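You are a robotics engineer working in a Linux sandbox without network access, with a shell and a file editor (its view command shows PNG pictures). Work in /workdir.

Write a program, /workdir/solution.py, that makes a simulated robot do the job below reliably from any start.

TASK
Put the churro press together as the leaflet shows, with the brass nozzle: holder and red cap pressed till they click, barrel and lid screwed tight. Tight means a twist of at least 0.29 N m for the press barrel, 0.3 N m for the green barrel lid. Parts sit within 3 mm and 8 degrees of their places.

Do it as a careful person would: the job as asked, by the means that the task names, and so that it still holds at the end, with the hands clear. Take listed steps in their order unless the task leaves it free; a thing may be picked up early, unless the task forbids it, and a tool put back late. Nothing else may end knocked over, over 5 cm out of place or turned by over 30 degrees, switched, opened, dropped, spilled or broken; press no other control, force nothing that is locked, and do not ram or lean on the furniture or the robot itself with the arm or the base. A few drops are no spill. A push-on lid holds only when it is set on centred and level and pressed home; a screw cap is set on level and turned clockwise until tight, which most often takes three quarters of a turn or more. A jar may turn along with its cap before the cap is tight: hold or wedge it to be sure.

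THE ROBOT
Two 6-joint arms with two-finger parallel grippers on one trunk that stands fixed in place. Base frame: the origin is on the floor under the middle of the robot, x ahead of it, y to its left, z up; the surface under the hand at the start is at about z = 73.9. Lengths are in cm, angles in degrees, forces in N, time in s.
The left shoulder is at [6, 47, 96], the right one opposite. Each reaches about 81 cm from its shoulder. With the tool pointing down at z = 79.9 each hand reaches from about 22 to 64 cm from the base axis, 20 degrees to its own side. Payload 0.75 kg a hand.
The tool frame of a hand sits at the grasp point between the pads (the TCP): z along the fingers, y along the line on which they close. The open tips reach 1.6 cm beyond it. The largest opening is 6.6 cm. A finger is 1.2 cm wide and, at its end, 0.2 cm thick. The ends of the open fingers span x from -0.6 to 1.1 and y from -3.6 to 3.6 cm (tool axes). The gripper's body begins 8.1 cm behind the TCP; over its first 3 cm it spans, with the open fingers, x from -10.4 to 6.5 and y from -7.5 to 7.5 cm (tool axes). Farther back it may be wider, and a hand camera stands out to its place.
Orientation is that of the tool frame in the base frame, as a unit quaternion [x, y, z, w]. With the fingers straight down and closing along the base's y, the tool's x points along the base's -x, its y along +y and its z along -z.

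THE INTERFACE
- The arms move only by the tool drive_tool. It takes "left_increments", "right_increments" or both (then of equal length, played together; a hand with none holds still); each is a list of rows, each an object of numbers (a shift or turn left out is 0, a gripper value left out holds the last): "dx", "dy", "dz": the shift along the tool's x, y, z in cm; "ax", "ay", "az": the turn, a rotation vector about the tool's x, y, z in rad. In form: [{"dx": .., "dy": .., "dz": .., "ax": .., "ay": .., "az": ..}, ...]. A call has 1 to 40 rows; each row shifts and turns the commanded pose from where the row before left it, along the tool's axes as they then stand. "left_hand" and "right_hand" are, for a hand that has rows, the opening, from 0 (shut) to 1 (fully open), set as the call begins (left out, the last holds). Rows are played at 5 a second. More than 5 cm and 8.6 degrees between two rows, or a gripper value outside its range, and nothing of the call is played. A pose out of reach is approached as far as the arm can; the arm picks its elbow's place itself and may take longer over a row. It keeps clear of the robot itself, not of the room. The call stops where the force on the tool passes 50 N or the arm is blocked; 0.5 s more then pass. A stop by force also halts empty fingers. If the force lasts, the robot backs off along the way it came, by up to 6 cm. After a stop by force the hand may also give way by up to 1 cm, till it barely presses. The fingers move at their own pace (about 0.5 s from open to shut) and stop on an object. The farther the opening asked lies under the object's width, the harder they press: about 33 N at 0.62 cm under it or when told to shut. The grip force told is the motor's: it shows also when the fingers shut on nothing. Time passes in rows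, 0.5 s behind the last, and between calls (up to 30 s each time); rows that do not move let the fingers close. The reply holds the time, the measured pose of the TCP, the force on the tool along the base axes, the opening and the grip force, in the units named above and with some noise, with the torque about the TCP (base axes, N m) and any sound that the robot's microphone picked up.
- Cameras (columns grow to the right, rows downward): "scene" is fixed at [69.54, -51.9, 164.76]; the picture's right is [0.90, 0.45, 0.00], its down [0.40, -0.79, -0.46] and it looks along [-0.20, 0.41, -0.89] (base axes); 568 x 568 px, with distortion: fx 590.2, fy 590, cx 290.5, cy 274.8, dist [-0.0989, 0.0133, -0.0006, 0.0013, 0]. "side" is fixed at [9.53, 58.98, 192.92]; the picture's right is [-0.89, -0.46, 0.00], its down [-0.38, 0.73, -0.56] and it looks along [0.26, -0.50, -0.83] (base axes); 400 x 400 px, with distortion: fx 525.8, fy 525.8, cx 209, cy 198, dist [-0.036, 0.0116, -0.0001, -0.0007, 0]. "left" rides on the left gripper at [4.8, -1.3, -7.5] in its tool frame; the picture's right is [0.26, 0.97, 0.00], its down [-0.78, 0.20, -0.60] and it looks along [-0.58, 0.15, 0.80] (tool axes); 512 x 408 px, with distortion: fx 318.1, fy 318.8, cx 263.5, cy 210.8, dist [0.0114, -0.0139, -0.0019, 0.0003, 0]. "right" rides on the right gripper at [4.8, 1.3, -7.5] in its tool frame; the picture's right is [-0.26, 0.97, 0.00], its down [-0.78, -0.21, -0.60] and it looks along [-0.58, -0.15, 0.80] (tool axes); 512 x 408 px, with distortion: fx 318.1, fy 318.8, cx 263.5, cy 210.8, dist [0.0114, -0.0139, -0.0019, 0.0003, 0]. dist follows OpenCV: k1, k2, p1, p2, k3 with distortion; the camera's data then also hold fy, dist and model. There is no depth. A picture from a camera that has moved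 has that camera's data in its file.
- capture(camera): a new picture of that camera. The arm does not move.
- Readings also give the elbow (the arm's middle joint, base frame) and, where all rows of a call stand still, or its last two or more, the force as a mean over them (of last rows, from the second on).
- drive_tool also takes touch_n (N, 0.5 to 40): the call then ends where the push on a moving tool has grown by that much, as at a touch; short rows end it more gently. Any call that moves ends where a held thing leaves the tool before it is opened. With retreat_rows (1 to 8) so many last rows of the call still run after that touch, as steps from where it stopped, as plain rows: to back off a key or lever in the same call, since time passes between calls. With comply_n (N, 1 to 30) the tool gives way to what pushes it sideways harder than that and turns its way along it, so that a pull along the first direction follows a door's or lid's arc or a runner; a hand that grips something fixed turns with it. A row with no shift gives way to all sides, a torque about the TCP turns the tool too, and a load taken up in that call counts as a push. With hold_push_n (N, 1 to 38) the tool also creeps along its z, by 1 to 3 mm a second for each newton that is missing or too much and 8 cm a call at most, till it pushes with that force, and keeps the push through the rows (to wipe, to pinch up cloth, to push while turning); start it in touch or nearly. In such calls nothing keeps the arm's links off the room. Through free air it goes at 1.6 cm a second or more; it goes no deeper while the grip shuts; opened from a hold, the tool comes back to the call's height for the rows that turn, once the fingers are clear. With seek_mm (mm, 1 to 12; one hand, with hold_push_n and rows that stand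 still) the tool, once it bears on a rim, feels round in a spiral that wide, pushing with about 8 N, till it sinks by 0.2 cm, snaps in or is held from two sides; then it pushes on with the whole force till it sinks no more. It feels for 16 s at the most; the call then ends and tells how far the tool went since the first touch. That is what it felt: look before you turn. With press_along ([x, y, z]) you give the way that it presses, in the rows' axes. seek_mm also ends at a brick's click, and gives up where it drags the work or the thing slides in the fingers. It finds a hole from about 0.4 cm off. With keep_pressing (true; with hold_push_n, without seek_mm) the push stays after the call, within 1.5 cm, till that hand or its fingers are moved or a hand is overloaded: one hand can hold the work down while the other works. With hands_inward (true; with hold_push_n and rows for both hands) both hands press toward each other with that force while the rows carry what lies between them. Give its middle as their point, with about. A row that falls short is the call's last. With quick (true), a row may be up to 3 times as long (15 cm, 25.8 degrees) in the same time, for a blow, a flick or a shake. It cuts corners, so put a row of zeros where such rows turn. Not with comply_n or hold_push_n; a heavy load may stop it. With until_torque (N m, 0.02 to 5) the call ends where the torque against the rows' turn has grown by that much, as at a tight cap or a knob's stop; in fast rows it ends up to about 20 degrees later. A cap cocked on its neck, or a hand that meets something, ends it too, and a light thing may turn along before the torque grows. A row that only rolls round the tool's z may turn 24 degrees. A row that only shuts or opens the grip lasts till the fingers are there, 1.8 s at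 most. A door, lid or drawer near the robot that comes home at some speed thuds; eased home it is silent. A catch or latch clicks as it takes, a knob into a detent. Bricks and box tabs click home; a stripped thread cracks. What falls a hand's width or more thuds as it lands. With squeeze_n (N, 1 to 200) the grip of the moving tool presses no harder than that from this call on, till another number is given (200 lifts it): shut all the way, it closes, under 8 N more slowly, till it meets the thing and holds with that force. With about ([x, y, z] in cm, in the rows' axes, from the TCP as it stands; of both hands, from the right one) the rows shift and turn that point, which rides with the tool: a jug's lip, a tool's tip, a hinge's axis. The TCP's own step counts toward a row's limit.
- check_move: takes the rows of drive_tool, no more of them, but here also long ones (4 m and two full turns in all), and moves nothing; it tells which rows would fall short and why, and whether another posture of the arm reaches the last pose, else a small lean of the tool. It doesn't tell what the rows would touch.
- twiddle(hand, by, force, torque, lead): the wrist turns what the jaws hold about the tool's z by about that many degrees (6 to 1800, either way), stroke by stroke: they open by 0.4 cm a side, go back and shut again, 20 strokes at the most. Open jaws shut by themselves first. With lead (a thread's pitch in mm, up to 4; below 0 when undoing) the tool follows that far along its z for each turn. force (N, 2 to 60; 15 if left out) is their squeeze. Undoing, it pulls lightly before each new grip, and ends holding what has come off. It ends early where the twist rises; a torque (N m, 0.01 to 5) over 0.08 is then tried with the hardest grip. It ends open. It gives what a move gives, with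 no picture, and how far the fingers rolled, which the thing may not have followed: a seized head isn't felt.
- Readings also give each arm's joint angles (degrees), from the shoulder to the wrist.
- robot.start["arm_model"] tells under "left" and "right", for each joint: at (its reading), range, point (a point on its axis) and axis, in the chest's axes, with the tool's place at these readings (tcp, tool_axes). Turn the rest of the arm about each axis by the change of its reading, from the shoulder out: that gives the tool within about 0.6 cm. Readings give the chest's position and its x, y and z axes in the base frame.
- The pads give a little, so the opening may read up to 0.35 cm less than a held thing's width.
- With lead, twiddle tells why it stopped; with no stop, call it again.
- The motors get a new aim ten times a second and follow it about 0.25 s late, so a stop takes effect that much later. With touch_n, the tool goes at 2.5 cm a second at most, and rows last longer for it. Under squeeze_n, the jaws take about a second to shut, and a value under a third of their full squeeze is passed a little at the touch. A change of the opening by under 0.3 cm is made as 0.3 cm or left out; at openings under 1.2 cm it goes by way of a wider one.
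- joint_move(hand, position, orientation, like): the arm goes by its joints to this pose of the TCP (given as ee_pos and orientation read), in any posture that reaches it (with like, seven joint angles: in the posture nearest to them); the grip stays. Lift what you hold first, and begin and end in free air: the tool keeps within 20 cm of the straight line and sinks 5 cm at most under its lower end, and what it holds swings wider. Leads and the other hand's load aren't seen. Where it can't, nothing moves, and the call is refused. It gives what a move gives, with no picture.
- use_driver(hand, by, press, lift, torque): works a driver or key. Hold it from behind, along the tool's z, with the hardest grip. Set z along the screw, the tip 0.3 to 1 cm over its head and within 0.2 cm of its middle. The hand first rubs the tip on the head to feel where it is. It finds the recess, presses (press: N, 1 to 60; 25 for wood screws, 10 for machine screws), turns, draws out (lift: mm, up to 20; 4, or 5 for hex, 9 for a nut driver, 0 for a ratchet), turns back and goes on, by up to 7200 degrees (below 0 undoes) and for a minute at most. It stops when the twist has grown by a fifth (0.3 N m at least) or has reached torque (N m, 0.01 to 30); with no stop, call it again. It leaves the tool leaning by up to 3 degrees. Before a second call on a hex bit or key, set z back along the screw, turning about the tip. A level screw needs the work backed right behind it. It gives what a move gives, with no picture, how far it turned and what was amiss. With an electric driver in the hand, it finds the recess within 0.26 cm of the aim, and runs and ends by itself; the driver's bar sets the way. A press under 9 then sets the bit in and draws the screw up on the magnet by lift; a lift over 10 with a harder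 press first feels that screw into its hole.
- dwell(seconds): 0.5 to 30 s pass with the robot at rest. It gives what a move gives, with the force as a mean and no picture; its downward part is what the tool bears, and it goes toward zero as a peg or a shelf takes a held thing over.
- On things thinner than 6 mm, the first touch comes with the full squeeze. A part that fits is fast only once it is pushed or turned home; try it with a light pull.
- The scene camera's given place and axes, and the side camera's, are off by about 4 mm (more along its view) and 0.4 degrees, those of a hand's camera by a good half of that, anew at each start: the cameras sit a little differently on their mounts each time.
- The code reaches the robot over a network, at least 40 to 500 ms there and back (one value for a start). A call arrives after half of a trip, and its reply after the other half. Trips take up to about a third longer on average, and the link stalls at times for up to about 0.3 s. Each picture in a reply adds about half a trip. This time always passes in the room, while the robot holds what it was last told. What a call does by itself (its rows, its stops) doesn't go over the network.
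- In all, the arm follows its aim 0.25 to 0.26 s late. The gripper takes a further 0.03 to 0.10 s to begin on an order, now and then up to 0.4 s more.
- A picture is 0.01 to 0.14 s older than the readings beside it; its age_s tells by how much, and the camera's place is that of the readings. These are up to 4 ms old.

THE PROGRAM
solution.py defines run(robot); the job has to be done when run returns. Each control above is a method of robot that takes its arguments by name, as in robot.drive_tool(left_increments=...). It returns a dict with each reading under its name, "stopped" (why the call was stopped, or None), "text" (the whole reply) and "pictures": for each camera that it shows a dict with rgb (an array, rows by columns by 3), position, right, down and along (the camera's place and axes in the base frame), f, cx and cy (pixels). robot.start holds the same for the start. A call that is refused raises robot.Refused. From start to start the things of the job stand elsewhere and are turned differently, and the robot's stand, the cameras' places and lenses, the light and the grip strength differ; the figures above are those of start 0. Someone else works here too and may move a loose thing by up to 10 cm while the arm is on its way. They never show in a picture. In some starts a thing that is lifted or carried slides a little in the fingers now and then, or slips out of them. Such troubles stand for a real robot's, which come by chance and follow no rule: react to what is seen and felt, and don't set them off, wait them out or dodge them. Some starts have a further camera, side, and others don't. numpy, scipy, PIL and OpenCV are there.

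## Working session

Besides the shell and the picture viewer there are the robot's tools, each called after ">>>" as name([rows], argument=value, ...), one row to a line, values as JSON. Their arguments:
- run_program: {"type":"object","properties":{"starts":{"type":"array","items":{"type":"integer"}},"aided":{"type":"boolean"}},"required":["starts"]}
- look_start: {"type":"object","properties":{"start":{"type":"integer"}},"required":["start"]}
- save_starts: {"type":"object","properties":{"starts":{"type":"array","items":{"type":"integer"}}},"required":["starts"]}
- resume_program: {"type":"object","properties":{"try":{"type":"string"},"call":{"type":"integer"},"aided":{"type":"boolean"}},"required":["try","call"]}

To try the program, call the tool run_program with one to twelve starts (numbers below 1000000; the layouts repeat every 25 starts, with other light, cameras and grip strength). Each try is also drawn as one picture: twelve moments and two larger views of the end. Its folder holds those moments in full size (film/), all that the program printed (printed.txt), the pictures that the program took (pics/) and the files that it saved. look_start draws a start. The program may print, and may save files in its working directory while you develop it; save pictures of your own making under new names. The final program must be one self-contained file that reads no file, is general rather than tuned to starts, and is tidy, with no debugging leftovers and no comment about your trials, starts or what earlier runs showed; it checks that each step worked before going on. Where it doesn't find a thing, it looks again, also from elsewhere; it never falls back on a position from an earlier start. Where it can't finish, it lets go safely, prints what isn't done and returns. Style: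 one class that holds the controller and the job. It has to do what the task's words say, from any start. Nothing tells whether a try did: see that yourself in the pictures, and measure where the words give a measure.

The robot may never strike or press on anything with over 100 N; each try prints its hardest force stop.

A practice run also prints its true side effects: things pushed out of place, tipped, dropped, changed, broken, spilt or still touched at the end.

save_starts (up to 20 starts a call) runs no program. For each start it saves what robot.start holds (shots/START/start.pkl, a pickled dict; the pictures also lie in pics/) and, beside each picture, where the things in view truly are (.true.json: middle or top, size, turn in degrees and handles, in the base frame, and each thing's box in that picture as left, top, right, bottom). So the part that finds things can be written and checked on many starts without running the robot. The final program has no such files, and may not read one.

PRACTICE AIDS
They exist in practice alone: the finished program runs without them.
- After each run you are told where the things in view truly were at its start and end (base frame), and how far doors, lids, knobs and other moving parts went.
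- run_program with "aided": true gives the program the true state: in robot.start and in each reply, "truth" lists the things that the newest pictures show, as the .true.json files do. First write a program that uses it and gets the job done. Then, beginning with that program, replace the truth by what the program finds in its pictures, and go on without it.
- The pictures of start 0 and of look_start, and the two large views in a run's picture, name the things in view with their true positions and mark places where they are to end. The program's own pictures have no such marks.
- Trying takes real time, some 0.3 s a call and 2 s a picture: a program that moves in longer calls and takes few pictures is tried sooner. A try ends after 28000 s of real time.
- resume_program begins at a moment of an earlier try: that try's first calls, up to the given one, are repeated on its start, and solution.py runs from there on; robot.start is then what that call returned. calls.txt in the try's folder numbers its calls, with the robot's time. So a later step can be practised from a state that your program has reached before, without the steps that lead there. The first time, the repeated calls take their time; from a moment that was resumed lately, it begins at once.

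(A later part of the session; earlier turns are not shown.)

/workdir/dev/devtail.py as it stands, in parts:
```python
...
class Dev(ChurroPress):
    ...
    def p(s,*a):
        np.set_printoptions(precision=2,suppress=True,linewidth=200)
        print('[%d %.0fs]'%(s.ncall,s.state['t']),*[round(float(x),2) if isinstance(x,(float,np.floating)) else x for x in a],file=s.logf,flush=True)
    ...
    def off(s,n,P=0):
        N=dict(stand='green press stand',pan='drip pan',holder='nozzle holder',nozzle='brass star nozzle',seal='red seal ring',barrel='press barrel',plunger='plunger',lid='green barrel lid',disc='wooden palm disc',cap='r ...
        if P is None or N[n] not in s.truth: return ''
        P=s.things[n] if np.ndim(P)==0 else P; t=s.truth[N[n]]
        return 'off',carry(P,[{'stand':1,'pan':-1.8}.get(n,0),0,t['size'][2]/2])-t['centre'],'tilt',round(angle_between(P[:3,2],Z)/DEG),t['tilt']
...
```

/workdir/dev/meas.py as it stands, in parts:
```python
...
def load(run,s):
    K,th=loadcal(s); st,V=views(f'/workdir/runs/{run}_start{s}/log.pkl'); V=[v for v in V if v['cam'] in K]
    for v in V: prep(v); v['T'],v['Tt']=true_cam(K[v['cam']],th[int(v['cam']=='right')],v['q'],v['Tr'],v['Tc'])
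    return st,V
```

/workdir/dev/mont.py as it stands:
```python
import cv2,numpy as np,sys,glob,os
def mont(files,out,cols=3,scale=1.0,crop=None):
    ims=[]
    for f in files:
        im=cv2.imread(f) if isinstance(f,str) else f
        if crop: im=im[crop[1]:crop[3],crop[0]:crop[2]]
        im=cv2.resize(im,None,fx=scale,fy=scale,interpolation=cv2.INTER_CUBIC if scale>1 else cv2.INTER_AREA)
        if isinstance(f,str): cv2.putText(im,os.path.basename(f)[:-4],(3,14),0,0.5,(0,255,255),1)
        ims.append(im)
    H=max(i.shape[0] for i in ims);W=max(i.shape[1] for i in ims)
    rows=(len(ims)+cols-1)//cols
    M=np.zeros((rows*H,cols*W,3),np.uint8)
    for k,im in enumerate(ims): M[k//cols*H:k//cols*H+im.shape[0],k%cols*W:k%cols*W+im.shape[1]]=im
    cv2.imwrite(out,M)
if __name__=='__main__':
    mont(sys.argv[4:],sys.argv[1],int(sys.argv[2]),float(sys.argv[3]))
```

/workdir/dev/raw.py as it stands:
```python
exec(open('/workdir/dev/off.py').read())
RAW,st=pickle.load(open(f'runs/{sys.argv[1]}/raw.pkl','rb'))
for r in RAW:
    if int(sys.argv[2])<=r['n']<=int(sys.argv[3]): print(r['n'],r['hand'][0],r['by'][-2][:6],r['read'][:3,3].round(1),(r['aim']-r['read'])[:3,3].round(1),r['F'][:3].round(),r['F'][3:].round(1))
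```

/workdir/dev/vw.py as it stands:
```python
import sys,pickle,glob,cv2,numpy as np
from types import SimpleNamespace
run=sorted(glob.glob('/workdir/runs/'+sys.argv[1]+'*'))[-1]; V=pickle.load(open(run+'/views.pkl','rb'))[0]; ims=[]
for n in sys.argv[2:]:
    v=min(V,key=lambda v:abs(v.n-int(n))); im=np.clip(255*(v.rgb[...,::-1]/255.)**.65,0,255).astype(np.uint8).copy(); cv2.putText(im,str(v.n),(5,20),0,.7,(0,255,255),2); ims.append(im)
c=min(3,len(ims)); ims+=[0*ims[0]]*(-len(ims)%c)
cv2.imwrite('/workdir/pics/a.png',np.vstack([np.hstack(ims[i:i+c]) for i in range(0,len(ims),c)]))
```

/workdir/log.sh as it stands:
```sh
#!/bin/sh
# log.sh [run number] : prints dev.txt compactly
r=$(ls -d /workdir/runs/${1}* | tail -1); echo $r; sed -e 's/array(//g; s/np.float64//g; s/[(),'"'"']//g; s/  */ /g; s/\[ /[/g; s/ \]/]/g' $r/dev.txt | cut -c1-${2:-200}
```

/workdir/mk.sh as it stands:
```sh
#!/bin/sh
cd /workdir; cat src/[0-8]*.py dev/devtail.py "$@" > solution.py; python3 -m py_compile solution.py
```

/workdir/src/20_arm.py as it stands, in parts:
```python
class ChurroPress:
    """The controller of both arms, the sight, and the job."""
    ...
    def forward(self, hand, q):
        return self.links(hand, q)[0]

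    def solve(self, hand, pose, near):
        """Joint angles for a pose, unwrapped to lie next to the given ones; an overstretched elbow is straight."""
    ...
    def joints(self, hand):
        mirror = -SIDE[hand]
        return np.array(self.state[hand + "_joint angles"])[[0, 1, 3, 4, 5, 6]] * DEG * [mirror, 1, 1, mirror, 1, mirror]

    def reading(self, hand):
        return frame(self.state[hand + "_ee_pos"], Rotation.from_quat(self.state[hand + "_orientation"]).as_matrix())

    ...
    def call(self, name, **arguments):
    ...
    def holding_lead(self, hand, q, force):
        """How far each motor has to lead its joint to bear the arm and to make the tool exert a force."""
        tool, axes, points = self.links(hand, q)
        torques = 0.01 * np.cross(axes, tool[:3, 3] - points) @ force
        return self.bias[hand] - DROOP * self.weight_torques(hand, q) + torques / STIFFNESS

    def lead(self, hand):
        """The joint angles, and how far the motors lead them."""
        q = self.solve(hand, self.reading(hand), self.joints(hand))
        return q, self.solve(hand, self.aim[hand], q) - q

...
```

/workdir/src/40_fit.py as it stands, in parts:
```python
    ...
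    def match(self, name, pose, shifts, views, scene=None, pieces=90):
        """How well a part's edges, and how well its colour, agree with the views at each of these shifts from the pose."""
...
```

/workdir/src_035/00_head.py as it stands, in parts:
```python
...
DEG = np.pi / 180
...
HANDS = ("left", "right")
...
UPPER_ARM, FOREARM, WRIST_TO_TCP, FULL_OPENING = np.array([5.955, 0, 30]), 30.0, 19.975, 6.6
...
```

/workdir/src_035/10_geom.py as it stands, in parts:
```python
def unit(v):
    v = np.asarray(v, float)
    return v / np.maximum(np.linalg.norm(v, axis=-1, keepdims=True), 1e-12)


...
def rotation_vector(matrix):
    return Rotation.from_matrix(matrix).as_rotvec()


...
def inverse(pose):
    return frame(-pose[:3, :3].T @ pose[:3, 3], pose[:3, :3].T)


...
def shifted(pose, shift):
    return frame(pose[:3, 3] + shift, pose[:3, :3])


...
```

```bash
cd /workdir; for s in 55 60 61 62 64 65 67 70 72; do echo == $s; ./log.sh 040_start$s 150 | awk '/CHECKPOINT holder/{exit} /lower|inspect pan|lineup|SETBACK/{print}' | sed 's/^\[\([0-9]*\) [0-9]*s\]/\1/' | head -14; done
```

```text
== 55
126 lineup 0.59 185 [0. -0.06]
139 lower -0.02 believed [-1.45 -0.08 1.59] [0.04 0.1] [-4.1 10.6 3.1] true [-1.5 -0.02 1.75] 0.0 1
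151 inspect pan 3 0.62 0.66 [0. -0.03 0.1] [-0.04 0.91] true [-0.9 -0.14 1.65] 0.0 0
== 60
118 lineup 0.55 169 [-0.02 0.02]
132 lower 0.55 believed [-1.29 -0.49 2.23] [-0.51 1.47] [0.4 -3.2 10.5] true [-1.38 -0.52 2.35] -1.0 2
134 lineup 0.57 147 [-0. 0.06]
143 lower 0.57 believed [-1.32 -0.44 2.24] [-0.45 1.23] [0.1 3.2 11.2] true [-1.37 -0.62 2.35] -2.0 3
145 lineup 0.56 159 [0.01 0.07]
153 lower 0.37 believed [-1.29 -0.42 2.05] [-0.52 1.03] [-3.9 11.7 12.6] true [-1.37 -0.62 2.35] -3.0 5
155 lineup 0.5 136 [0.02 0.03]
160 lower 0.03 believed [-1.48 0.31 1.65] [-0.03 -0.08] [2. -1.5 5.] true [-1.51 0.07 1.95] -1.0 3
172 inspect pan 3 0.56 0.6 [-0.06 0.1 0.25] [-0.28 0.06] true [-1.11 0.1 1.65] -1.0 0
== 61
150 lineup 0.63 141 [-0.02 0.04]
163 lower 0.55 believed [-1.39 -0.4 2.2] [-0.27 0.98] [-5.8 10.7 8.3] true [-1.55 -0.42 2.35] -1.0 1
165 lineup 0.63 157 [-0.01 0.04]
177 lower -0.05 believed [-1.4 0.08 1.57] [-0. 0.32] [-1. 4.7 2.2] true [-1.52 -0.02 1.75] -1.0 1
189 inspect pan 3 0.67 0.62 [-0.09 0.09 0.18] [-0.15 0.12] true [-1.01 0.03 1.65] -1.0 0
== 62
149 lineup 0.58 177 [0.05 0.04]
162 lower 0.04 believed [-1.5 0.06 1.65] [0.04 -0.21] [-3.3 6.5 3.7] true [-1.5 0.05 1.65] 0.0 1
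174 inspect pan 3 0.66 0.65 [0.04 0.13 0.11] [0. 0.49] true [-1. 0.07 1.55] 0.0 0
== 64
122 lineup 0.59 148 [0.05 -0.]
131 lower -0.13 believed [-1.47 -0.13 1.5] [-0.11 0.15] [-0.9 -0.6 5.2] true [-2. -0.12 1.95] 1.0 3
143 inspect pan 3 0.7 0.68 [-0.55 0.07 0.05] [-0.06 0.58] true [-1.5 -0.02 1.55] 1.0 0
143 SETBACK the pan doesnt sit in its place
204 inspect pan 3 0.7 0.67 [-0.52 0.01 0.07] [0.33 -0.41] true [-1.5 -0.02 1.55] 1.0 0
221 lineup 0.27 215 [0.12 0.08]
235 lower 0.71 believed [-1.43 0.12 2.3] [0.23 0.04] [-2.5 -7.8 18.2] true [-1. 0.07 1.55] 0.0 0
237 lineup 0.44 164 [-0.01 0.04]
246 lower -0.12 believed [-1.38 0.13 1.54] [-0.32 -0.21] [0.3 2.4 1.7] true [-1.6 -0.02 2.25] 1.0 9
258 inspect pan 3 0.66 0.66 [-0.05 -0.04 0.54] [-4.21 -1.15] true [-0.9 -0.04 1.85] 1.0 4
258 SETBACK the pan doesnt sit in its place
319 inspect pan 3 0.68 0.66 [-0.08 -0.05 0.54] [-4.24 -1.03] true [-0.9 -0.04 1.85] 1.0 4
337 lineup 0.56 81 [0.04 0.15]
350 lower 0.03 believed [-1.34 0.23 1.65] [-0.05 -0.23] [-2. -3.5 3.7] true [-1.3 0.07 1.65] 0.0 1
== 65
131 lineup 0.43 151 [0.01 -0.01]
138 lower -0.13 believed [-1.51 0.07 1.46] [0.25 -0.38] [2.5 -3.9 4.2] true [-1.5 0.05 1.55] -1.0 0
150 inspect pan 3 0.64 0.57 [0.1 0.08 0.03] [1.29 0.89] true [-1. -0.03 1.55] -1.0 0
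== 67
120 lineup 0.61 183 [-0.06 0.03]
133 lower 0.54 believed [-1.44 -0.22 2.18] [-0.14 0.44] [-0.9 2.3 2.9] true [-1.62 -0.27 3.05] -2.0 9
135 lineup 0.42 261 [-0.05 -0.03]
148 lower 0.18 believed [-1.1 -0.28 1.86] [-0.49 0.79] [2.2 -6.6 3.5] true [-1.32 -0.28 2.65] -2.0 8
160 inspect pan 3 0.6 0.57 [0.6 -0.4 1.] [-1.76 4.93] true [-0.43 -0.43 2.25] -4.0 7
160 SETBACK the pan doesnt sit in its place
221 inspect pan 3 0.45 0.49 [0.77 -0.01 -0.4] [1.64 -0.65] true [-0.43 -0.43 2.25] -4.0 7
238 lineup 0.5 127 [0.02 -0.05]
250 lower 1.2 believed [-1.19 -0.37 2.82] [0.03 0.45] [3.3 0.2 -7.6] true [-2.31 -0.03 4.35] 1.0 6
252 lineup 0.37 371 [0.08 -0.03]
262 lower 4.71 believed [-1.33 0.23 6.18] [1.11 -0.55] [-1.4 -13.7 -5.1] true [-2.18 0.46 6.05] -1.0 9
264 lineup 0.19 437 [0.13 -0.]
282 lower 4.21 believed [-1.19 -0.7 5.83] [-0.04 1.16] [1.4 12.4 3.3] true [-2.42 -0.33 4.25] 2.0 24
284 lineup 0.34 507 [-0.02 0.]
== 70
121 lineup 0.57 211 [-0.01 0.04]
134 lower -0.0 believed [-1.43 -0.02 1.65] [-0.24 0.05] [0.8 -1.5 3.6] true [-1.5 -0.05 1.55] -1.0 0
146 inspect pan 3 0.66 0.6 [-0.02 0.01 0.09] [0.08 -0.04] true [-1. 0.07 1.55] -1.0 0
== 72
129 lineup 0.58 199 [-0. 0.04]
140 lower 0.06 believed [-1.48 -0.04 1.67] [0.05 0.26] [-2.4 4.5 4.1] true [-1.4 0.05 1.65] 0.0 0
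152 inspect pan 3 0.65 0.62 [0.01 -0.02 0.06] [-0.07 0.5] true [-1. -0.07 1.65] -1.0 0
```

```bash
cd /workdir && awk '$1>=124 && $1<=160' runs/040_start60/moves.txt | cut -c1-54; python3 dev/raw.py 040_start60 126 131;  ./log.sh 040_start67 150 | grep -E "pan" | sed -n 3,12p;  ./log.sh 040_start64 150 | grep -E "pan" | sed -n 3,10p; python3 dev/vw.py 040_start67 111 115 120 133 148 157
```

```text
124 l [-0.02  0.07 -0.04] -> [ 0.01 -0.    0.12] 1 [ 0
125 l [ 0.01 -0.    0.12] -> [ 0.05 -0.03  0.13] 1 [ 0
126 l [ 0.05 -0.03  0.13] -> [ 0.03 -0.03  0.12] 1 [ 0
127 l [ 0.01 -0.01 -0.34] -> [-0.04  0.18 -0.22] 0 [ 0
128 l [-0.03  0.17 -0.57] -> [-0.1   0.24 -0.49] 0 [ 0
129 l [-0.08  0.23 -0.89] -> [-0.15  0.43 -0.74] 0 [ 0
130 l [-0.15  0.44 -0.69] -> [-0.13  0.39 -0.69] 0 [ 0
131 l [-0.12  0.37 -1.09] -> [-0.13  0.43 -1.  ] 0 [ 0
133 l [-0.14  0.44  0.7 ] -> [-0.08 -0.06  0.15] 1 [ 0
135 l [-0.06 -0.03 -0.25] -> [-0.2   0.09 -0.21] 1 [ 0
136 l [-0.2   0.09 -0.21] -> [ 0.02 -0.02  0.06] 1 [ 0
137 l [ 0.02 -0.02  0.06] -> [ 0.01 -0.02  0.02] 1 [ 0
138 l [ 0.   -0.01 -0.34] -> [-0.    0.11 -0.11] 0 [ 0
139 l [ 0.    0.1  -0.46] -> [-0.02  0.19 -0.43] 0 [ 0
140 l [-0.02  0.19 -0.83] -> [-0.08  0.35 -0.78] 0 [ 0
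141 l [-0.08  0.35 -0.72] -> [-0.07  0.26 -0.74] 0 [ 0
142 l [-0.07  0.26 -1.14] -> [-0.1   0.41 -1.12] 0 [ 0
144 l [-0.1   0.42  0.7 ] -> [-0.01  0.03 -0.02] 1 [ 0
146 l [ 0.14  0.01 -0.38] -> [ 0.06  0.   -0.29] 1 [ 0
147 l [ 0.06  0.   -0.29] -> [-0.   -0.11  0.05] 1 [ 0
148 l [-0.   -0.11  0.05] -> [ 0.    0.02 -0.03] 1 [ 0
149 l [ 0.    0.01 -0.37] -> [ 0.16  0.09 -0.01] 0 [ 0
150 l [ 0.16  0.09 -0.38] -> [ 0.13  0.21 -0.36] 0 [ 0
151 l [ 0.13  0.22 -0.73] -> [ 0.12  0.21 -0.68] 0 [ 0
152 l [ 0.12  0.22 -1.08] -> [ 0.03  0.45 -0.92] 0 [ 0
154 l [0.02 0.44 0.7 ] -> [0.08 0.14 0.04] 1 [ 0.08  0
156 l [-0.14  0.19 -0.29] -> [-0.02  0.06  0.  ] 1 [ 0
157 l [-0.02  0.06  0.  ] -> [-0.01  0.04  0.03] 1 [ 0
158 l [-0.    0.02 -0.42] -> [-0.1  -0.19  0.1 ] 0 [ 0
159 l [-0.1  -0.17 -0.31] -> [-0.08 -0.14 -0.18] 0 [ 0
126 l move [21.4 -2.3 80. ] [ 0.2 -1.   1.9] [ 0.  1. -6.] [-0.1  0.1 -0.1]
127 l move [21.5 -2.5 79.9] [ 0.2 -0.8  2.3] [-1.  6.  2.] [ 0.1  0.  -0. ]
128 l move [21.5 -2.6 79.8] [ 0.  -0.4  0.5] [-0.  3.  5.] [-0.  -0.1 -0. ]
129 l move [21.6 -2.8 79.7] [-0.  -0.1  0.3] [-2.  7.  7.] [-0.1 -0.1 -0. ]
130 l move [21.6 -2.7 79.7] [-0.  -0.3 -0.1] [ 1. -4.  7.] [-0.2 -0.1 -0. ]
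131 l move [21.6 -2.8 79.6] [ 0.3  0.5 -0.4] [ 0. -3. 10.] [-0.3 -0.1 -0. ]
[100 198s] place pan 0.72 464
[103 200s] sight pan 0.77 0.52 0.69 [-0.11 -0.08 0.35] off [0.34 -0.59 0.31] tilt 0 0
[103 200s] TAKE pan left 0.0 3.9 0.97
[111 210s] load pan 0.55 0.59 [0.03 -0.06 0.01] [-0.11 -0.57 0.09] off [0.41 -0.68 0.26] tilt 0 0
[114 216s] load pan 0.52 0.55 [-0.02 0.06 0.02] [0.04 -0.26 -0.37] off [0.21 -0.49 0.22] tilt 0 1
[120 225s] load pan 0.32 0.41 [0.2 0.05 1.18] [-0.08 9.53 -0.42] off [0.17 -0.38 -0.75] tilt 10 1
[135 238s] load pan 0.25 0.31 [-0.06 0.01 -0.01] [-0.16 -0.54 -0.19] off [0.27 -0.44 -0.67] tilt 0 8
[160 274s] inspect pan 3 0.6 0.57 [0.6 -0.4 1.] [-1.76 4.93] true [-0.43 -0.43 2.25] -4.0 7
[160 274s] SETBACK the pan doesnt sit in its place
[221 433s] inspect pan 3 0.45 0.49 [0.77 -0.01 -0.4] [1.64 -0.65] true [-0.43 -0.43 2.25] -4.0 7
[98 202s] place pan 0.77 439
[101 204s] sight pan 0.8 0.54 0.71 [-0.07 0. 0.2] off [-0.48 -0.02 0.09] tilt 0 0
[101 204s] TAKE pan left 0.0 3.9 0.94
[115 222s] load pan 0.63 0.61 [-0.17 -0.06 0.01] [0.3 -0.3 -0.13] off [-0.46 0.03 0.02] tilt 0 0
[118 228s] load pan 0.59 0.6 [0.01 0.01 0.02] [0.11 0.03 0.13] off [-0.34 -0.18 0.03] tilt 0 1
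[122 236s] load pan 0.32 0.41 [-0.8 -0.12 -0.76] [0.16 -11.43 0.95] off [0.21 -0.18 0.34] tilt 11 1
[143 269s] inspect pan 3 0.7 0.68 [-0.55 0.07 0.05] [-0.06 0.58] true [-1.5 -0.02 1.55] 1.0 0
[143 269s] SETBACK the pan doesnt sit in its place
```

View /workdir/pics/a.png

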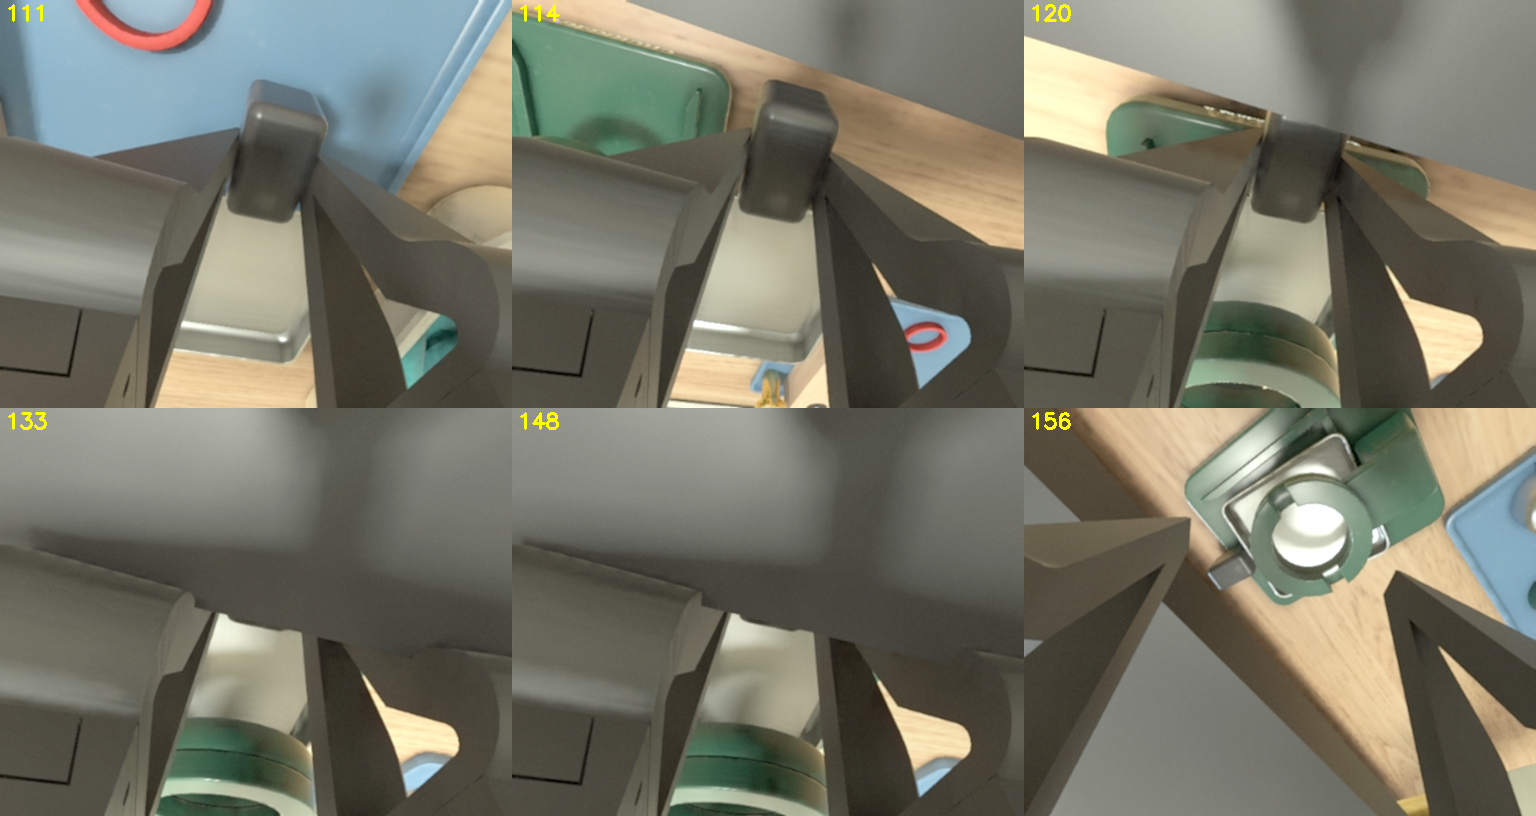

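```bash
cd /workdir && python3 - <<'EOF'
import glob,re,numpy as np,collections
D=collections.defaultdict(list)
for f in sorted(glob.glob('runs/03[35]_*/dev.txt')+glob.glob('runs/040_*/dev.txt')):
    for l in open(f):
        m=re.match(r'\[(\d+) \d+s\] load (\w+) ([\d.]+) ([\d.]+) (.*)',l)
        if m:
            a,b=float(m[3]),float(m[4]); 
            if '040_start67' in f and int(m[1])>140: continue
            D[m[2]].append(a)
            if b>a+0.07: print(f[5:-8],m[1],m[2],a,b,re.sub(r' +',' ',m[5]).split('off')[0],m[5].split('tilt')[-1])
for n,v in D.items(): print(n,len(v),np.percentile(v,[0,5,25,50,100]).round(2))
EOF
./log.sh 040_start60 170 | awk '/CHECKPOINT seal/{f=1} /CHECKPOINT barrel/{exit} f' | grep -vE "find|place|sight" | head -24
```

```text
035_start0 286 nozzle 0.72 0.81 [-0.17 0.01 0.22] [-0.12 -0.45 -0. ] (' ', 1, 4)
035_start0 327 seal 0.62 0.7 [ 0.16 0.06 -0.24] [0.26 1.32 0.01] (' ', 2, 4)
035_start0 364 barrel 0.49 0.63 [-0.09 0.02 -0.19] [-0.13 0.11 0. ] (' ', 2, 2)
035_start0 842 disc 0.43 0.57 [-0.05 0.01 -0.04] [ 0.71 -2.28 -0.01] (' ', 2, 0)
035_start13 160 pan 0.57 0.64 [ 0.04 -0.06 0.03] [ 0.21 0.7 -0.64] (' ', 1, 0)
035_start13 163 pan 0.47 0.58 [-0.14 0.01 0.21] [-0.01 -1.48 0.28] (' ', 2, 1)
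035_start13 838 disc 0.45 0.57 [ 0.1 0.06 -0.08] [-0. -2. 0.] (' ', 1, 1)
035_start6 418 nozzle 0.69 0.79 [-0.03 0.04 0.33] [0.11 2.35 0. ] (' ', 3, 2)
035_start8 827 cap 0.53 0.64 [ 0.1 0.04 -0.16] [ 0.04 -7.42 -0. ] (' ', 8, 1)
035_start9 114 pan 0.55 0.64 [0.08 0.02 0.17] [ 0.08 0.02 -0.08] (' ', 0, 1)
040_start55 120 pan 0.52 0.61 [ 0.01 -0. 0.15] [ 0.43 -0.3 -0.26] (' ', 1, 0)
040_start55 228 nozzle 0.45 0.56 [-0.27 0.05 -0.38] [ 0.04 -5.03 -0. ] (' ', 3, 0)
040_start55 563 plunger 0.39 0.57 [ 1.51 0.08 -0.35] [-0.58 8.6 -0.04] (' ', 9, 9)
040_start60 454 barrel 0.5 0.63 [-0.07 0.01 -0.17] [-0.05 -0.01 0. ] (' ', 91, 92)
040_start60 458 barrel 0.49 0.57 [0.03 0.05 0.11] [-0.03 -0.17 0. ] (' ', 1, 2)
040_start60 947 disc 0.4 0.55 [-0.07 0.03 -0.07] [ 0.3 -1.61 -0.01] (' ', 1, 0)
040_start62 832 cap 0.51 0.6 [ 0.07 -0.06 0.23] [-0.04 12.53 -0. ] (' ', 13, 0)
040_start64 122 pan 0.32 0.41 [-0.8 -0.12 -0.76] [ 0.16 -11.43 0.95] (' ', 11, 1)
040_start64 219 pan 0.43 0.52 [ 0.24 -0.02 1.14] [-0.17 7.27 0.21] (' ', 8, 1)
040_start64 221 pan 0.17 0.25 [ 0.21 -0.02 -2.07] [ -0.09 -11.56 -0.85] (' ', 11, 8)
040_start64 237 pan 0.36 0.51 [-0.39 0.05 1.77] [-0.15 8.45 0.56] (' ', 9, 0)
040_start64 334 pan 0.43 0.54 [-0.35 0.01 -0.98] [ -0.23 -14.38 -0.28] (' ', 16, 4)
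040_start64 337 pan 0.55 0.64 [0.35 0.06 0.83] [-0.01 9.39 -0.41] (' ', 9, 8)
040_start64 1128 disc 0.4 0.59 [-0.05 0.08 -0.13] [ 0.22 -1.31 -0. ] (' ', 1, 0)
040_start65 236 nozzle 0.57 0.65 [0.17 0.06 0.51] [0.09 4.72 0.01] (' ', 5, 1)
040_start65 239 nozzle 0.67 0.75 [-0.53 0.01 -0.29] [ 0.04 -7.83 -0. ] (' ', 8, 6)
040_start65 799 disc 0.37 0.55 [-0.02 -0.02 -0.1 ] [ 0.1 -1.44 -0. ] (' ', 2, 1)
040_start67 120 pan 0.32 0.41 [0.2 0.05 1.18] [-0.08 9.53 -0.42] (' ', 10, 1)
040_start70 231 nozzle 0.7 0.82 [0.19 0.05 0.61] [-0.03 5.93 -0. ] (' ', 6, 1)
040_start70 257 nozzle 0.61 0.69 [ 0.1 -0.03 -0.19] [-0.03 0.65 0. ] (' ', 1, 14)
040_start70 331 nozzle 0.41 0.5 [-0.94 0.02 -0.52] [ -0.05 -13.45 0. ] (' ', 14, 34)
040_start70 412 nozzle 0.13 0.21 [ 0.47 -0.01 -0.97] [-0.04 8.38 -0. ] (' ', 9, 66)
040_start72 672 lid 0.32 0.43 [-0.12 0.05 -0.23] [-0.11 -1.78 0. ] (' ', 1, 1)
040_start72 707 lid 0.24 0.38 [ 0.11 -0.02 0.05] [0.03 7.05 0. ] (' ', 7, 7)
040_start72 915 disc 0.33 0.46 [-0.14 -0.01 -0.14] [ 0.36 -2.47 -0.01] (' ', 2, 0)
040_start72 960 cap 0.41 0.54 [ 0.08 0.08 -0.26] [ 0.09 -2.03 -0. ] (' ', 2, 0)
040_start72 964 cap 0.44 0.52 [ 0.05 -0.02 -0.17] [ 0.05 -3.62 -0. ] (' ', 2, 4)
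pan 54 [0.17 0.32 0.44 0.52 0.66]
holder 24 [0.55 0.56 0.6  0.62 0.66]
nozzle 43 [0.13 0.29 0.5  0.54 0.81]
seal 30 [0.62 0.65 0.72 0.77 0.82]
barrel 27 [0.43 0.47 0.52 0.62 0.72]
plunger 23 [0.39 0.5  0.57 0.59 0.68]
lid 26 [0.24 0.33 0.47 0.48 0.56]
disc 20 [0.33 0.37 0.44 0.52 0.61]
cap 18 [0.41 0.44 0.51 0.52 0.62]
[297 494s] CHECKPOINT seal
[302 506s] TAKE seal left 10.0 2.25 1.48
[311 526s] width 0.44 33.2 [0.34 -0.16 0.32]
[313 528s] load seal 0.76 0.78 [0.44 0.09 -0.] [0.59 -1.25 -0.] off [-0.24 0.14 0.04] tilt 2 1
[316 535s] load seal 0.65 0.68 [0.02 0.07 0.02] [-0.06 0.24 0.] off [-0.04 0.09 0.2] tilt 1 1
[316 535s] lineup 0.65 64 [0.04 0.12]
[329 549s] lower 0.34 believed [0.06 0.12 11.05] [-0.3 0.56] [3.6 -5.9 12.1] true [0. -0.05 11.1] -19.0 1
[331 551s] load seal 0.72 0.73 [-0.01 -0.08 0.01] [0.29 0.14 -0.] off [-0.09 0.03 0.11] tilt 0 1
[331 551s] lineup 0.64 75 [0.04 0.13]
[339 560s] lower 0.3 believed [0.03 0.05 11.01] [-0.22 0.62] [-3.1 6.4 11.3] true [-0. 0.05 11.1] -19.0 1
[341 561s] load seal 0.71 0.73 [-0.02 -0.01 -0.01] [0.5 -0.47 -0.] off [-0.08 0. -0.01] tilt 1 1
[341 561s] lineup 0.44 23 [0.08 -0.05]
[351 571s] lower 0.31 believed [0.16 -0.03 11.02] [-0.36 0.61] [3.1 -6.4 12.5] true [0.1 -0.05 11.1] -20.0 2
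[353 573s] load seal 0.71 0.74 [0.03 -0.02 -0.03] [0.52 -0.08 -0.] off [-0.07 0.04 -0.01] tilt 1 2
[353 573s] lineup 0.68 75 [0.02 0.12]
[365 586s] lower 0.08 believed [0.04 0.12 10.79] [-0.25 0.43] [8.2 -12.1 11.6] true [-0.01 0.15 11.] -21.0 5
[376 608s] inspect seal 3 0.47 0.58 [0.15 0.04 0.39] [2.38 3.4] true [0.1 0.07 10.8] -27.0 14
[376 608s] CHECKPOINT 
[437 780s] inspect seal 3 0.44 0.49 [0.11 0.17 -0.04] [2.07 -0.69] true [0.1 0.07 10.8] -27.0 14
[437 780s] CHECKPOINT seal
```

```bash
cd /workdir && ./log.sh 040_start70 170 | awk '/CHECKPOINT nozzle/{f=1} /CHECKPOINT seal/{exit} f' | grep -vE "find|place|lineup" | awk 'NR<12 || NR>30'
```

```text
[209 434s] CHECKPOINT nozzle
[215 449s] sight nozzle 0.69 0.47 0.73 [-0.2 0.01 -0.2] off [-0.08 0.13 -0.25] tilt 3 6
[215 449s] sight left_tray 0.72 0.44 0.36 [-0.2 -0.17 -0.31] off [-0.61 0.03 -0.46] tilt 1 0
[215 449s] TAKE nozzle left 30.0 5.4 2.0
[218 468s] sight nozzle 0.64 0.56 0.75 [0.07 -0.16 0.04] off [-0.08 0.04 -0.21] tilt 3 6
[224 480s] width 3.48 32.8 [-0.05 0.09 -0.11]
[226 483s] load nozzle 0.69 0.72 [-0.14 0.08 -0.03] [0.02 -2.38 0.] off [-0.2 0.02 -0.29] tilt 3 4
[231 503s] load nozzle 0.7 0.82 [0.19 0.05 0.61] [-0.03 5.93 -0.] off [0.27 0.1 -0.62] tilt 6 1
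[244 520s] lower 3.16 believed [0.27 -0.51 9.59] [-0.63 1.03] [-0.8 1.6 10.] true [-0.19 -0.34 10.1] 169.0 8
[246 523s] load nozzle 0.71 0.77 [-0.01 -0.02 -0.03] [-0.16 -0.31 -0.] off [0.26 0.13 -0.72] tilt 1 8
[255 535s] lower 3.02 believed [0.47 -0.22 9.45] [-0.79 0.98] [0.3 -0.2 10.5] true [-0.2 -0.04 10.] 169.0 13
[374 689s] lower 3.17 believed [0.39 -0.3 9.6] [-0.92 0.41] [-0.9 6. 9.4] true [-0.8 -0.16 10.2] 170.0 32
[376 691s] load nozzle 0.36 0.4 [-0.07 -0. -0.] [-0.07 -0.52 0.] off [1.05 0.01 -0.87] tilt 1 33
[387 706s] lower 2.71 believed [1.02 0.19 9.15] [-1.05 0.49] [0.1 -1.4 9.] true [-0.51 0.35 10.1] 171.0 44
[389 708s] load nozzle 0.28 0.3 [0.25 -0.03 -0.03] [-0.02 -1.23 -0.] off [1.53 0.08 -0.98] tilt 1 44
[405 730s] lower 0.94 believed [-0.79 -0.77 7.37] [-0.75 0.82] [-4.2 1.5 12.] true [-2.88 -0.64 8.6] 173.0 60
[406 732s] SETBACK the nozzle doesnt go in
[406 732s] CHECKPOINT 
[409 736s] load nozzle 0.13 0.2 [-0.26 -0.01 -0.4] [-0. 4.5 0.] off [1.39 0.04 -1.43] tilt 4 61
[412 778s] load nozzle 0.13 0.21 [0.47 -0.01 -0.97] [-0.04 8.38 -0.] off [-0.86 0.79 -0.34] tilt 9 66
[468 944s] sight stand 0.59 0.51 0.6 [0.04 0.06 -0.06] off [-0.14 0.21 -0.22] tilt 0 0
[475 962s] sight stand 0.61 0.54 0.61 [0.01 0. 0.01] off [-0.12 0.22 -0.21] tilt 0 0
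[475 962s] CHECKPOINT nozzle
[481 1008s] sight nozzle 0.71 0.44 0.59 [-0.1 0.03 -0.02] off [-0.26 0.2 -0.17] tilt 77 77
[481 1008s] TAKE nozzle left 70.0 5.4 5.89
[487 1024s] width 3.48 32.9 [0.01 -0.01 0.05]
[489 1026s] load nozzle 0.65 0.65 [0.03 0.09 0.] [0.05 0.16 -0.] off [-0.17 0.23 -0.14] tilt 76 76
[491 1034s] load nozzle 0.72 0.74 [-0.03 0.02 0.] [-0.19 -0.44 0.] off [-0.29 0.01 -0.13] tilt 0 1
[512 1083s] sight nozzle 0.54 0.54 0.48 [-0.02 0.06 -0.11] off [-0.29 0.23 -0.15] tilt 1 0
[517 1092s] sight nozzle 0.64 0.42 0.45 [0.07 0.1 -0.16] off [-0.23 0.27 -0.31] tilt 2 0
[517 1092s] TAKE nozzle left 0.0 5.4 0.5
[523 1106s] width 3.52 33.1 [0.07 -0.01 -0.01]
[525 1108s] load nozzle 0.55 0.56 [-0.03 0.06 -0.02] [0.16 -0.55 -0.] off [-0.21 0.31 -0.32] tilt 2 0
[528 1115s] load nozzle 0.48 0.54 [0.04 0.01 -0.01] [0.12 0.07 -0.] off [0.02 0.28 -0.18] tilt 0 2
[542 1136s] lower 0.02 believed [0.04 0.03 6.44] [0.02 -0.27] [-2.8 6.9 3.] true [-0.1 -0.04 6.5] 27.0 1
[553 1158s] inspect nozzle 3 0.61 0.58 [0.08 -0.12 -0.04] [-0.89 -0.1] true [0. -0.03 6.4] 27.0 2
```

```bash
cd /workdir && awk '$1>=303 && $1<=313' runs/040_start60/moves.txt | sed 's/  */ /g'| cut -c1-150; python3 dev/raw.py 040_start60 306 311; cat runs/040_*/dev.txt | grep -E "width [0-9]" | sed 's/.*\[ */ /; s/\]//' | awk '{m=sqrt($1*$1+$2*$2+$3*$3); if(m>0.15) printf "[%s %s %s] ",$1,$2,$3; n++} END{print n}'; ./log.sh 040_start55 170 | awk '/CHECKPOINT disc/{f=1} f' | grep -vE "place" | sed 's/the readings are.*//' | head -32
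```

```text
304 l [-0.18 0.16 -3.82] -> [ 0.06 0.06 -0.02] 1 [-0.02 0.66 0.13 -0.1 -0.62 0.27] [0.3 0.84 0.17 0.05 0.08 0.37]
305 l [-0.16 0.08 -1.09] -> [ 0.03 -0.03 0.07] 0 [-0.02 0.66 0.13 -0.1 -0.62 0.27] [0.3 0.84 0.17 0.05 0.08 0.37]
306 l [-0.13 0.05 -1.03] -> [ 0.04 -0.03 0.05] 0 [-0.02 0.66 0.13 -0.1 -0.62 0.27] [0.3 0.84 0.17 0.05 0.08 0.37]
307 l [-0.01 -0.02 -0.25] -> [ 0.15 -0.04 0.09] 1 [-0.02 0.74 -0.1 -0.1 -0.4 0.05] [0.3 0.86 0.16 0.05 0.06 0.31]
308 l [ 0.15 -0.04 0.09] -> [ 0.2 -0.05 0.14] 1 [-0.02 0.76 -0.28 -0.01 -0.28 0.01] [0.3 0.87 0.21 0.08 0.09 0.32]
309 l [ 0.2 -0.05 0.14] -> [ 0.33 -0.1 0.19] 1 [-0.02 0.75 -0.47 0.07 -0.27 0.01] [0.3 0.87 0.27 0.1 0.1 0.32]
310 l [ 0.33 -0.1 0.19] -> [ 0.38 -0.14 0.32] 1 [-0.02 0.75 -0.63 0.08 -0.27 0.01] [0.3 0.87 0.32 0.1 0.1 0.32]
312 l [ 0.34 -0.16 2.82] -> [ 0.03 -0.05 -0.14] 1 [-0.02 0.88 -0.72 0.08 -0.24 0.02] [0.3 0.83 0.35 0.1 0.1 0.32]
306 l move [45.  29.8 77.6] [ 0.4 -0.   0.9] [ 2. -1.  2.] [-0.   0.1 -0. ]
307 l move [44.8 29.8 77.3] [0.4 0.  0.2] [ 1. -1.  2.] [0.1 0.  0. ]
308 l move [44.8 29.8 77.2] [ 0.3  0.  -0.1] [-3.  2.  2.] [-0.  -0.1 -0.1]
309 l move [44.7 29.9 77.2] [ 0.7 -0.2  0.1] [-7.  2.  3.] [-0.  -0.1 -0.1]
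310 l move [44.6 29.9 77. ] [ 0.8 -0.2  0.3] [-4.  1. -1.] [-0.   0.1 -0. ]
311 l shut_o [44.7 29.9 77. ] [ 1.  -0.3  0.6] [-4.  2.  0.] [-0.   0.1 -0. ]
[0.14 0.18 -0.01] [0.25 -0.14 0.26] [0.34 -0.16 0.32] [0.04 0.04 0.17] [0.15 -0.09 0.19] [-0.02 -0.03 0.22] [-0.35 -0.33 -0.36] [-0.04 0.04 -0.21] [-0.11 -0.09 -0.08] [0.13 -0.06 -0.06] [-0.14 0.06 0.] [0.17 -0.02 0.01] [-0.14 0.01 -0.07] [0.16 -0.04 0.1] [-0.35 0.11 -0.24] [-0.13 -0.1 -0.17] [-0.09 0.07 -0.17] [-0.14 -0.13 -0.02] [-0.05 0.09 -0.11] [-0.2 -0.04 0.01] [-0.03 -0.03 -0.24] [0.02 0.06 0.17] [0.02 0.23 0.2] 77
[816 1314s] CHECKPOINT disc
[817 1322s] >> drive_tool {} [right hand out of reach approached as far as the arm can: row 27 row 27: the arm is stretched; short by 0.7 cm and 1.0 degrees]
[819 1323s] >> drive_tool {} [right hand out of reach approached as far as the arm can: row 1 row 1: the arm is stretched; short by 2.1 cm and 3.0 degrees]
[821 1323s] sight disc 0.44 0.26 0.55 [0.22 1.16 0.03] off [0.1 0.38 -0.09] tilt 0 0
[821 1323s] sight right_tray 0.6 0.29 0.54 [-0.31 0.8 -0.02] off [-0.56 0.13 -0.17] tilt 0 0
[821 1323s] TAKE disc right 10.0 6.6 1.19
[823 1327s] >> drive_tool {} [right hand out of reach approached as far as the arm can: row 1 row 1: the arm is stretched; short by 3.4 cm and 1.0 degrees]
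[824 1328s] >> drive_tool {} [right hand out of reach approached as far as the arm can: row 1 row 1: the arm is stretched; short by 3.5 cm and 1.0 degrees]
[836 1377s] SETBACK something is in the fingers way
[836 1377s] CHECKPOINT 
[866 1443s] >> drive_tool {} [right hand out of reach approached as far as the arm can: row 13 row 13: the arm is stretched; short by 0.8 cm and 8.0 degrees]
[868 1444s] >> drive_tool {} [right hand out of reach approached as far as the arm can: row 1 row 1: the arm is stretched; short by 4.3 cm and 3.0 degrees]
[870 1446s] >> drive_tool {} [right hand out of reach approached as far as the arm can: row 3 row 3: the arm is stretched; short by 1.8 cm and 5.0 degrees]
[872 1455s] >> drive_tool {} [right hand out of reach approached as far as the arm can: row 40 row 40: the arm is stretched; short by 0.9 cm and 5.0 degrees]
[873 1456s] >> drive_tool {} [right hand out of reach approached as far as the arm can: row 1 row 1: the arm is stretched; short by 0.6 cm and 3.0 degrees]
[875 1462s] >> drive_tool {} [right hand out of reach approached as far as the arm can: row 24 row 24: joint 6 at its end 1 is at the shoulder; short by 1.3 cm and 2.0 de
[880 1476s] >> drive_tool {} [right hand out of reach approached as far as the arm can: row 1 row 1: joint 6 at its end 1 is at the shoulder; short by 0.7 cm and 4.0 degr
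[882 1477s] >> drive_tool {} [right hand out of reach approached as far as the arm can: row 1 row 1: joint 6 at its end 1 is at the shoulder; short by 2.6 cm and 7.0 degr
[886 1491s] find stand [0.53 0.62] off [-0.12 -0.51 0.04] tilt 0 0
[886 1491s] find left_tray [0.59 0.73] off [-0.02 -0.5 0.01] tilt 1 0
[886 1491s] find right_tray [0.69 0.58] off [-0.34 -0.01 0.14] tilt 1 0
[886 1491s] find disc [0.53 0.46] off [-0.36 0.23 0.52] tilt 0 0
[886 1491s] find cap [0.4 0.58] [0.25 0.39] off [-0.31 -0.66 -0.06] tilt 0 0
[886 1491s] find steel_nozzle [0.65 0.54] off [0.05 -0.5 0.07] tilt 0 0
[887 1514s] >> drive_tool {} [right hand out of reach approached as far as the arm can: row 6 row 6: joint 6 at its end 1 is at the shoulder; short by 0.2 cm and 4.0 degr
[894 1536s] sight stand 0.67 0.11 0.04 [0.13 0.04 -0.03] off [0.01 -0.48 0.01] tilt 0 0
[894 1536s] SETBACK the stand isnt where it should be
[894 1536s] CHECKPOINT 
[921 1596s] >> drive_tool {} [right hand out of reach approached as far as the arm can: row 5 row 5: joint 6 at its end 1 is at the shoulder; short by 0.9 cm and 8.0 degr
[930 1628s] >> drive_tool {} [right hand out of reach approached as far as the arm can: row 24 row 24: the arm is stretched; short by 0.3 cm and 0.0 degrees]
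[932 1633s] >> drive_tool {} [right hand out of reach approached as far as the arm can: row 18 row 18: joint 2 at its end 1 is at the shoulder; short by 2.0 cm and 4.0 de
[934 1636s] >> drive_tool {} [stops so far: 1 the hardest at 58 N stopped in row 11 right hand: the force on the tool passed its limit at 58 N 
```

```bash
cd /workdir && cat > dev/rawq.py <<'EOF'
exec(open('/workdir/dev/off.py').read())
RAW,st=pickle.load(open(f'runs/{sys.argv[1]}/raw.pkl','rb')); d=ChurroPress(SimpleNamespace(start=st))
for i,r in enumerate(RAW):
    if int(sys.argv[2])<=r['n']<=int(sys.argv[3]):
        aim=next(x['aim'] for x in RAW[i+1:] if x['hand']==r['hand'])
        print(r['n'],r['hand'][0],r['by'][-2][:6],r['read'][:3,3].round(1),(aim-r['read'])[:3,3].round(1),(r['q']/DEG).round(1),((d.solve(r['hand'],aim,r['q'])-r['q'])/DEG).round(1),r['F'][:3].round())
EOF
python3 dev/rawq.py 040_start55 815 828 | sed 's/  */ /g'; awk '$1>=800 && $1<=825' runs/040_start55/moves.txt | sed 's/  */ /g'| cut -c1-150 | tail -4; grep -c "out of reach" runs/0[34]*/dev.txt | grep -v ":0"; grep -rl joint_move dev/*.py | head; python3 - <<'EOF'
import pickle
s=pickle.load(open('/workdir/shots/0/start.pkl','rb')); print(s['arm_model']['right']['range'])
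EOF
```

```text
815 r travel [ 28.4 -2.9 102.5] [0.3 0.1 0.9] [ 60.9 27.5 57.7 5.3 93.7 -70. ] [-0.2 -0.1 -1.4 -0.1 0.4 0.8] [ -7. -10. -4.]
817 r travel [ 63.4 -31.7 100.8] [-0.1 -1.3 -4.9] [ 12.9 53.4 14.7 6.4 100.6 -0.9] [ -1.1 -11.9 32.4 -0.5 -22.5 1. ] [2. 1. 1.]
819 r travel [ 63.4 -31.6 99.5] [ -2.1 -2.7 -15.9] [12.9 53.2 17.7 6.4 99.1 -0.9] [ -1.6 -11.8 53.8 -0.8 -45.6 0.1] [13. 4. -0.]
822 r reach_ [ 63.4 -31.6 99.5] [ -2.1 -2.7 -16. ] [12.9 53.1 17.7 6.4 99.1 -0.9] [ -1.6 -11.7 53.8 -0.8 -45.6 0.1] [12. 3. 0.]
823 r move [ 63.3 -31.6 99.6] [ -6.3 -2.5 -27.6] [12.9 53.1 17.6 6.4 99.3 -0.9] [ 0. -4.9 66.2 -1.2 -62.5 1.8] [ 8. 2. -2.]
824 r move [ 63.2 -31.6 100.1] [ -9.1 -3.3 -26.7] [ 13. 53.1 16.6 6.4 100. -0.9] [ -0. -10.9 76.4 -1.2 -66.4 1.5] [-3. -0. -3.]
825 r move [ 60.4 -33.3 93.5] [ -9.2 -2.6 -26.7] [12.2 36.5 60.3 5.8 72.6 -2.9] [ 0.8 11.7 38.9 -0.9 -51.7 4. ] [16. 3. -1.]
826 r move [ 60.5 -33.3 93. ] [ -9.2 -2.5 -27.9] [12.2 35.3 63.7 5.8 68.4 -2.9] [ 1.1 15.5 35. -0.8 -50.7 4.8] [5. 1. 1.]
827 r move [ 60.9 -32.9 90.9] [ -9.3 -2.7 -28.4] [12.6 36.7 65.2 5.7 65. -2.3] [ 0.9 18.4 30.8 -0.8 -49. 4.8] [-0. -1. 3.]
828 r move [ 61. -32.8 87.4] [ -9.2 -2.7 -28.5] [12.8 39. 68.1 5.7 59.7 -1.6] [ 0.9 22.4 23.6 -0.5 -45.6 4.8] [ 1. -1. 3.]
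805 r [-0.2 0.09 -0.13] -> [-0.18 0.1 -0.15] 0 [ 0.32 0.42 -0.2 -0.15 -0.04 1.09] [0.3 0.73 0.43 0.11 0.1 0.41]
809 r [-0.05 0.01 6. ] -> [ 0.22 -0.21 0.11] 1 [ 0.21 0.43 -0.3 -0.15 0.13 1.09] [0.27 0.73 0.46 0.11 0.15 0.41]
823 r [ 0.52 0.05 -19.68] -> [ 0.56 0. -19.76] 1 [ -0.53 -5.5 44.06 -0.81 -39.04 0.95] [0.51 1.4 0.8 0.17 0.28 0.43]
825 r [ 0.56 0. -19.76] -> [ 3.5 1.69 -13.71] 1 [ -0.17 1.43 41.85 -0.84 -43.95 2. ] [0.6 1.4 0.16 0.18 0.28 0.7 ]
runs/040_start55/dev.txt:16
runs/040_start67/dev.txt:46
dev/e14.py
[[-175.0, 175.0], [-104.0, 70.0], [0.0, 0.0], [2.0, 178.0], [-175.0, 175.0], [-105.0, 126.0], [-175.0, 175.0]]
```

```bash
cd /workdir && grep -n -B3 -A6 joint_move dev/e14.py | cut -c1-220; grep -l joint_move runs/*/calls.txt; grep -h -A1 "joint_move" runs/*/dev.txt | cut -c1-330 | head -8; for s in 55 60 61 62 64 65 70 72; do for h in l r; do awk -v h=$h '$2==h && $1<800' runs/040_start$s/moves.txt | tail -1 | sed 's/  */ /g; s/.* [01] \[/[/' | cut -d']' -f1; done | tr '\n' ' '; echo; done
```

```text
14-    d.p(d.call('dwell',seconds=1)['right_force'],d.miss(h,top))
15-    d.p(d.robot.check_move(right_increments=[{}])['text'])
16-    s=d.state
17:    d.call('joint_move',hand=h,position=list(s[h+'_ee_pos']),orientation=list(s[h+'_orientation']),like=list(s[h+'_joint angles'])); d.p(d.miss(h,top),d.F(h))
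18-    d.aim[h]=frame(s[h+'_ee_pos'],Rotation.from_quat(s[h+'_orientation']).as_matrix())
19-    d.move(h,backed(top,4),speed=4); d.p(d.miss(h,backed(top,4)))
runs/017_start22/calls.txt
[ 0.15 0.04 1. 0.17 -0.79 0.21 [ 0.32 0.42 -0.2 -0.15 -0.04 1.09 
[ 0.04 -0.57 1.84 -0.09 -1.47 0.41 [-0.17 -0.2 1.45 0.38 -0.92 -0.08 
[ 0.18 -0.36 0.5 0.04 -0.25 0.05 [ 0.11 0.49 0.38 0.08 -0.95 0.04 
[ 0.08 0.52 -0.26 0.09 -0.11 0.22 [ 0.03 0.36 -1. 0.07 0.8 -0.22 
[-0.07 0.61 -0.1 0.07 -0.65 0.05 [ 0.32 -0.35 -0.09 -0.12 0.21 0.47 
[ 0.03 0.92 -0.17 0.11 -0.25 0.04 [-0.28 -0.33 -0.48 -0.09 0.92 -0.12 
[-0.28 -0.06 0.38 0.06 -0.31 0.09 [-0.1 0.21 -0.76 0.25 0.65 -0.38 
[ 0.05 0.33 -0.43 0.04 0.08 -0.14 [-0.08 0.55 1.25 0.51 -0.47 -0.07 
```

```bash
cd /workdir && grep -n joint_move runs/017_start22/calls.txt | cut -c1-300; tail -8 runs/017_start22/dev.txt | cut -c1-400; cat > dev/x_jm.py <<'EOF'
def experiment(d):
    for h in HANDS:
        d.p(h,'start',d.reading(h)[:3,3],d.joints(h)/DEG)
        for k in range(2):
            q=d.joints(h); aim=d.forward(h,q+d.holding_lead(h,q,0*Z))
            r=d.call('joint_move',hand=h,position=aim[:3,3].tolist(),orientation=Rotation.from_matrix(aim[:3,:3]).as_quat().tolist(),like=list(d.state[h+'_joint angles']))
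            d.aim[h]=aim; d.p(d.reading(h)[:3,3],d.lead(h)[1]/DEG,r['stopped'])
        q=d.solve(h,d.aim[h],d.joints(h))
        for e in (30,22,18,15,11.2):
            q2=q.copy(); q2[1]=55*DEG; q2[2]=e*DEG; s=inverse(d.aim[h])@d.forward(h,q2)
            row=dict(zip(("dx","dy","dz","ax","ay","az"),np.r_[s[:3,3],rotation_vector(s[:3,:3])].tolist()))
            d.p(e,d.robot.check_move(**{h+'_increments':[row]})['text'][:230])
        P=d.forward(h,q2); out=unit(P[:3,3]-WRIST_TO_TCP*P[:3,2]-d.shoulder[h])
        for x in (0.3,1,3):
            s=inverse(d.aim[h])@shifted(P,x*out)
            row=dict(zip(("dx","dy","dz","ax","ay","az"),np.r_[s[:3,3],rotation_vector(s[:3,:3])].tolist()))
            d.p(x,d.robot.check_move(**{h+'_increments':[row]})['text'][:230])
EOF
./mk.sh dev/x_jm.py
```

```text
198:198 304.9 s joint_move
[193 299s] 10 [-0.32 -0.63  0.65] [-1.3 -3.3 37.8] lead [-0.07  3.5   1.39  0.46 -2.37 -0.03] tau [ -0.16 -18.81  -9.16   0.08   1.43   0.  ] [ 0.   -0.02  6.85]
[194 300s] [ 0.02  0.1  -0.05] ('true', array([ 0.  , -0.02,  6.85]), 179.0, 0) (array([29.9, -0.3, 79.3]), -1.5882496193148399, 0)
[195 302s] ['t: 302.2', 'right_ee_pos: [29.32, 0.25, 86.91]', 'right_orientation: [-0.462, 0.887, 0.001, 0.003]', 'right_force: [-2.5, -3.8, 27.7]', 'right_mean force: [-0.07, -0.93, 14.47]', 'right_moment: [-0.57, 0.59, 0.06]', 'right_gripper_width: 3.47', 'right_grip_force: 0.0', 'right_joint angles: [63.7, 39.8, 0.0, 66.4, -0.1, 73.5, 8.6]', 'right_elbow: [16.5, -25.71, 115.19]', "right joints 
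[195 302s] [-0.13 -0.32  0.66]
[196 304s] [-2.6, -4.5, 28.4] [-0.14 -0.33  0.66]
[196 304s] every row is in reach
[197 305s] [-0.12 -0.3   0.65] (array([-1.6, -4.8,  8.8]), array([0.19, 0.16, 0.  ]))
[198 307s] [0.1  0.32 1.06]
```

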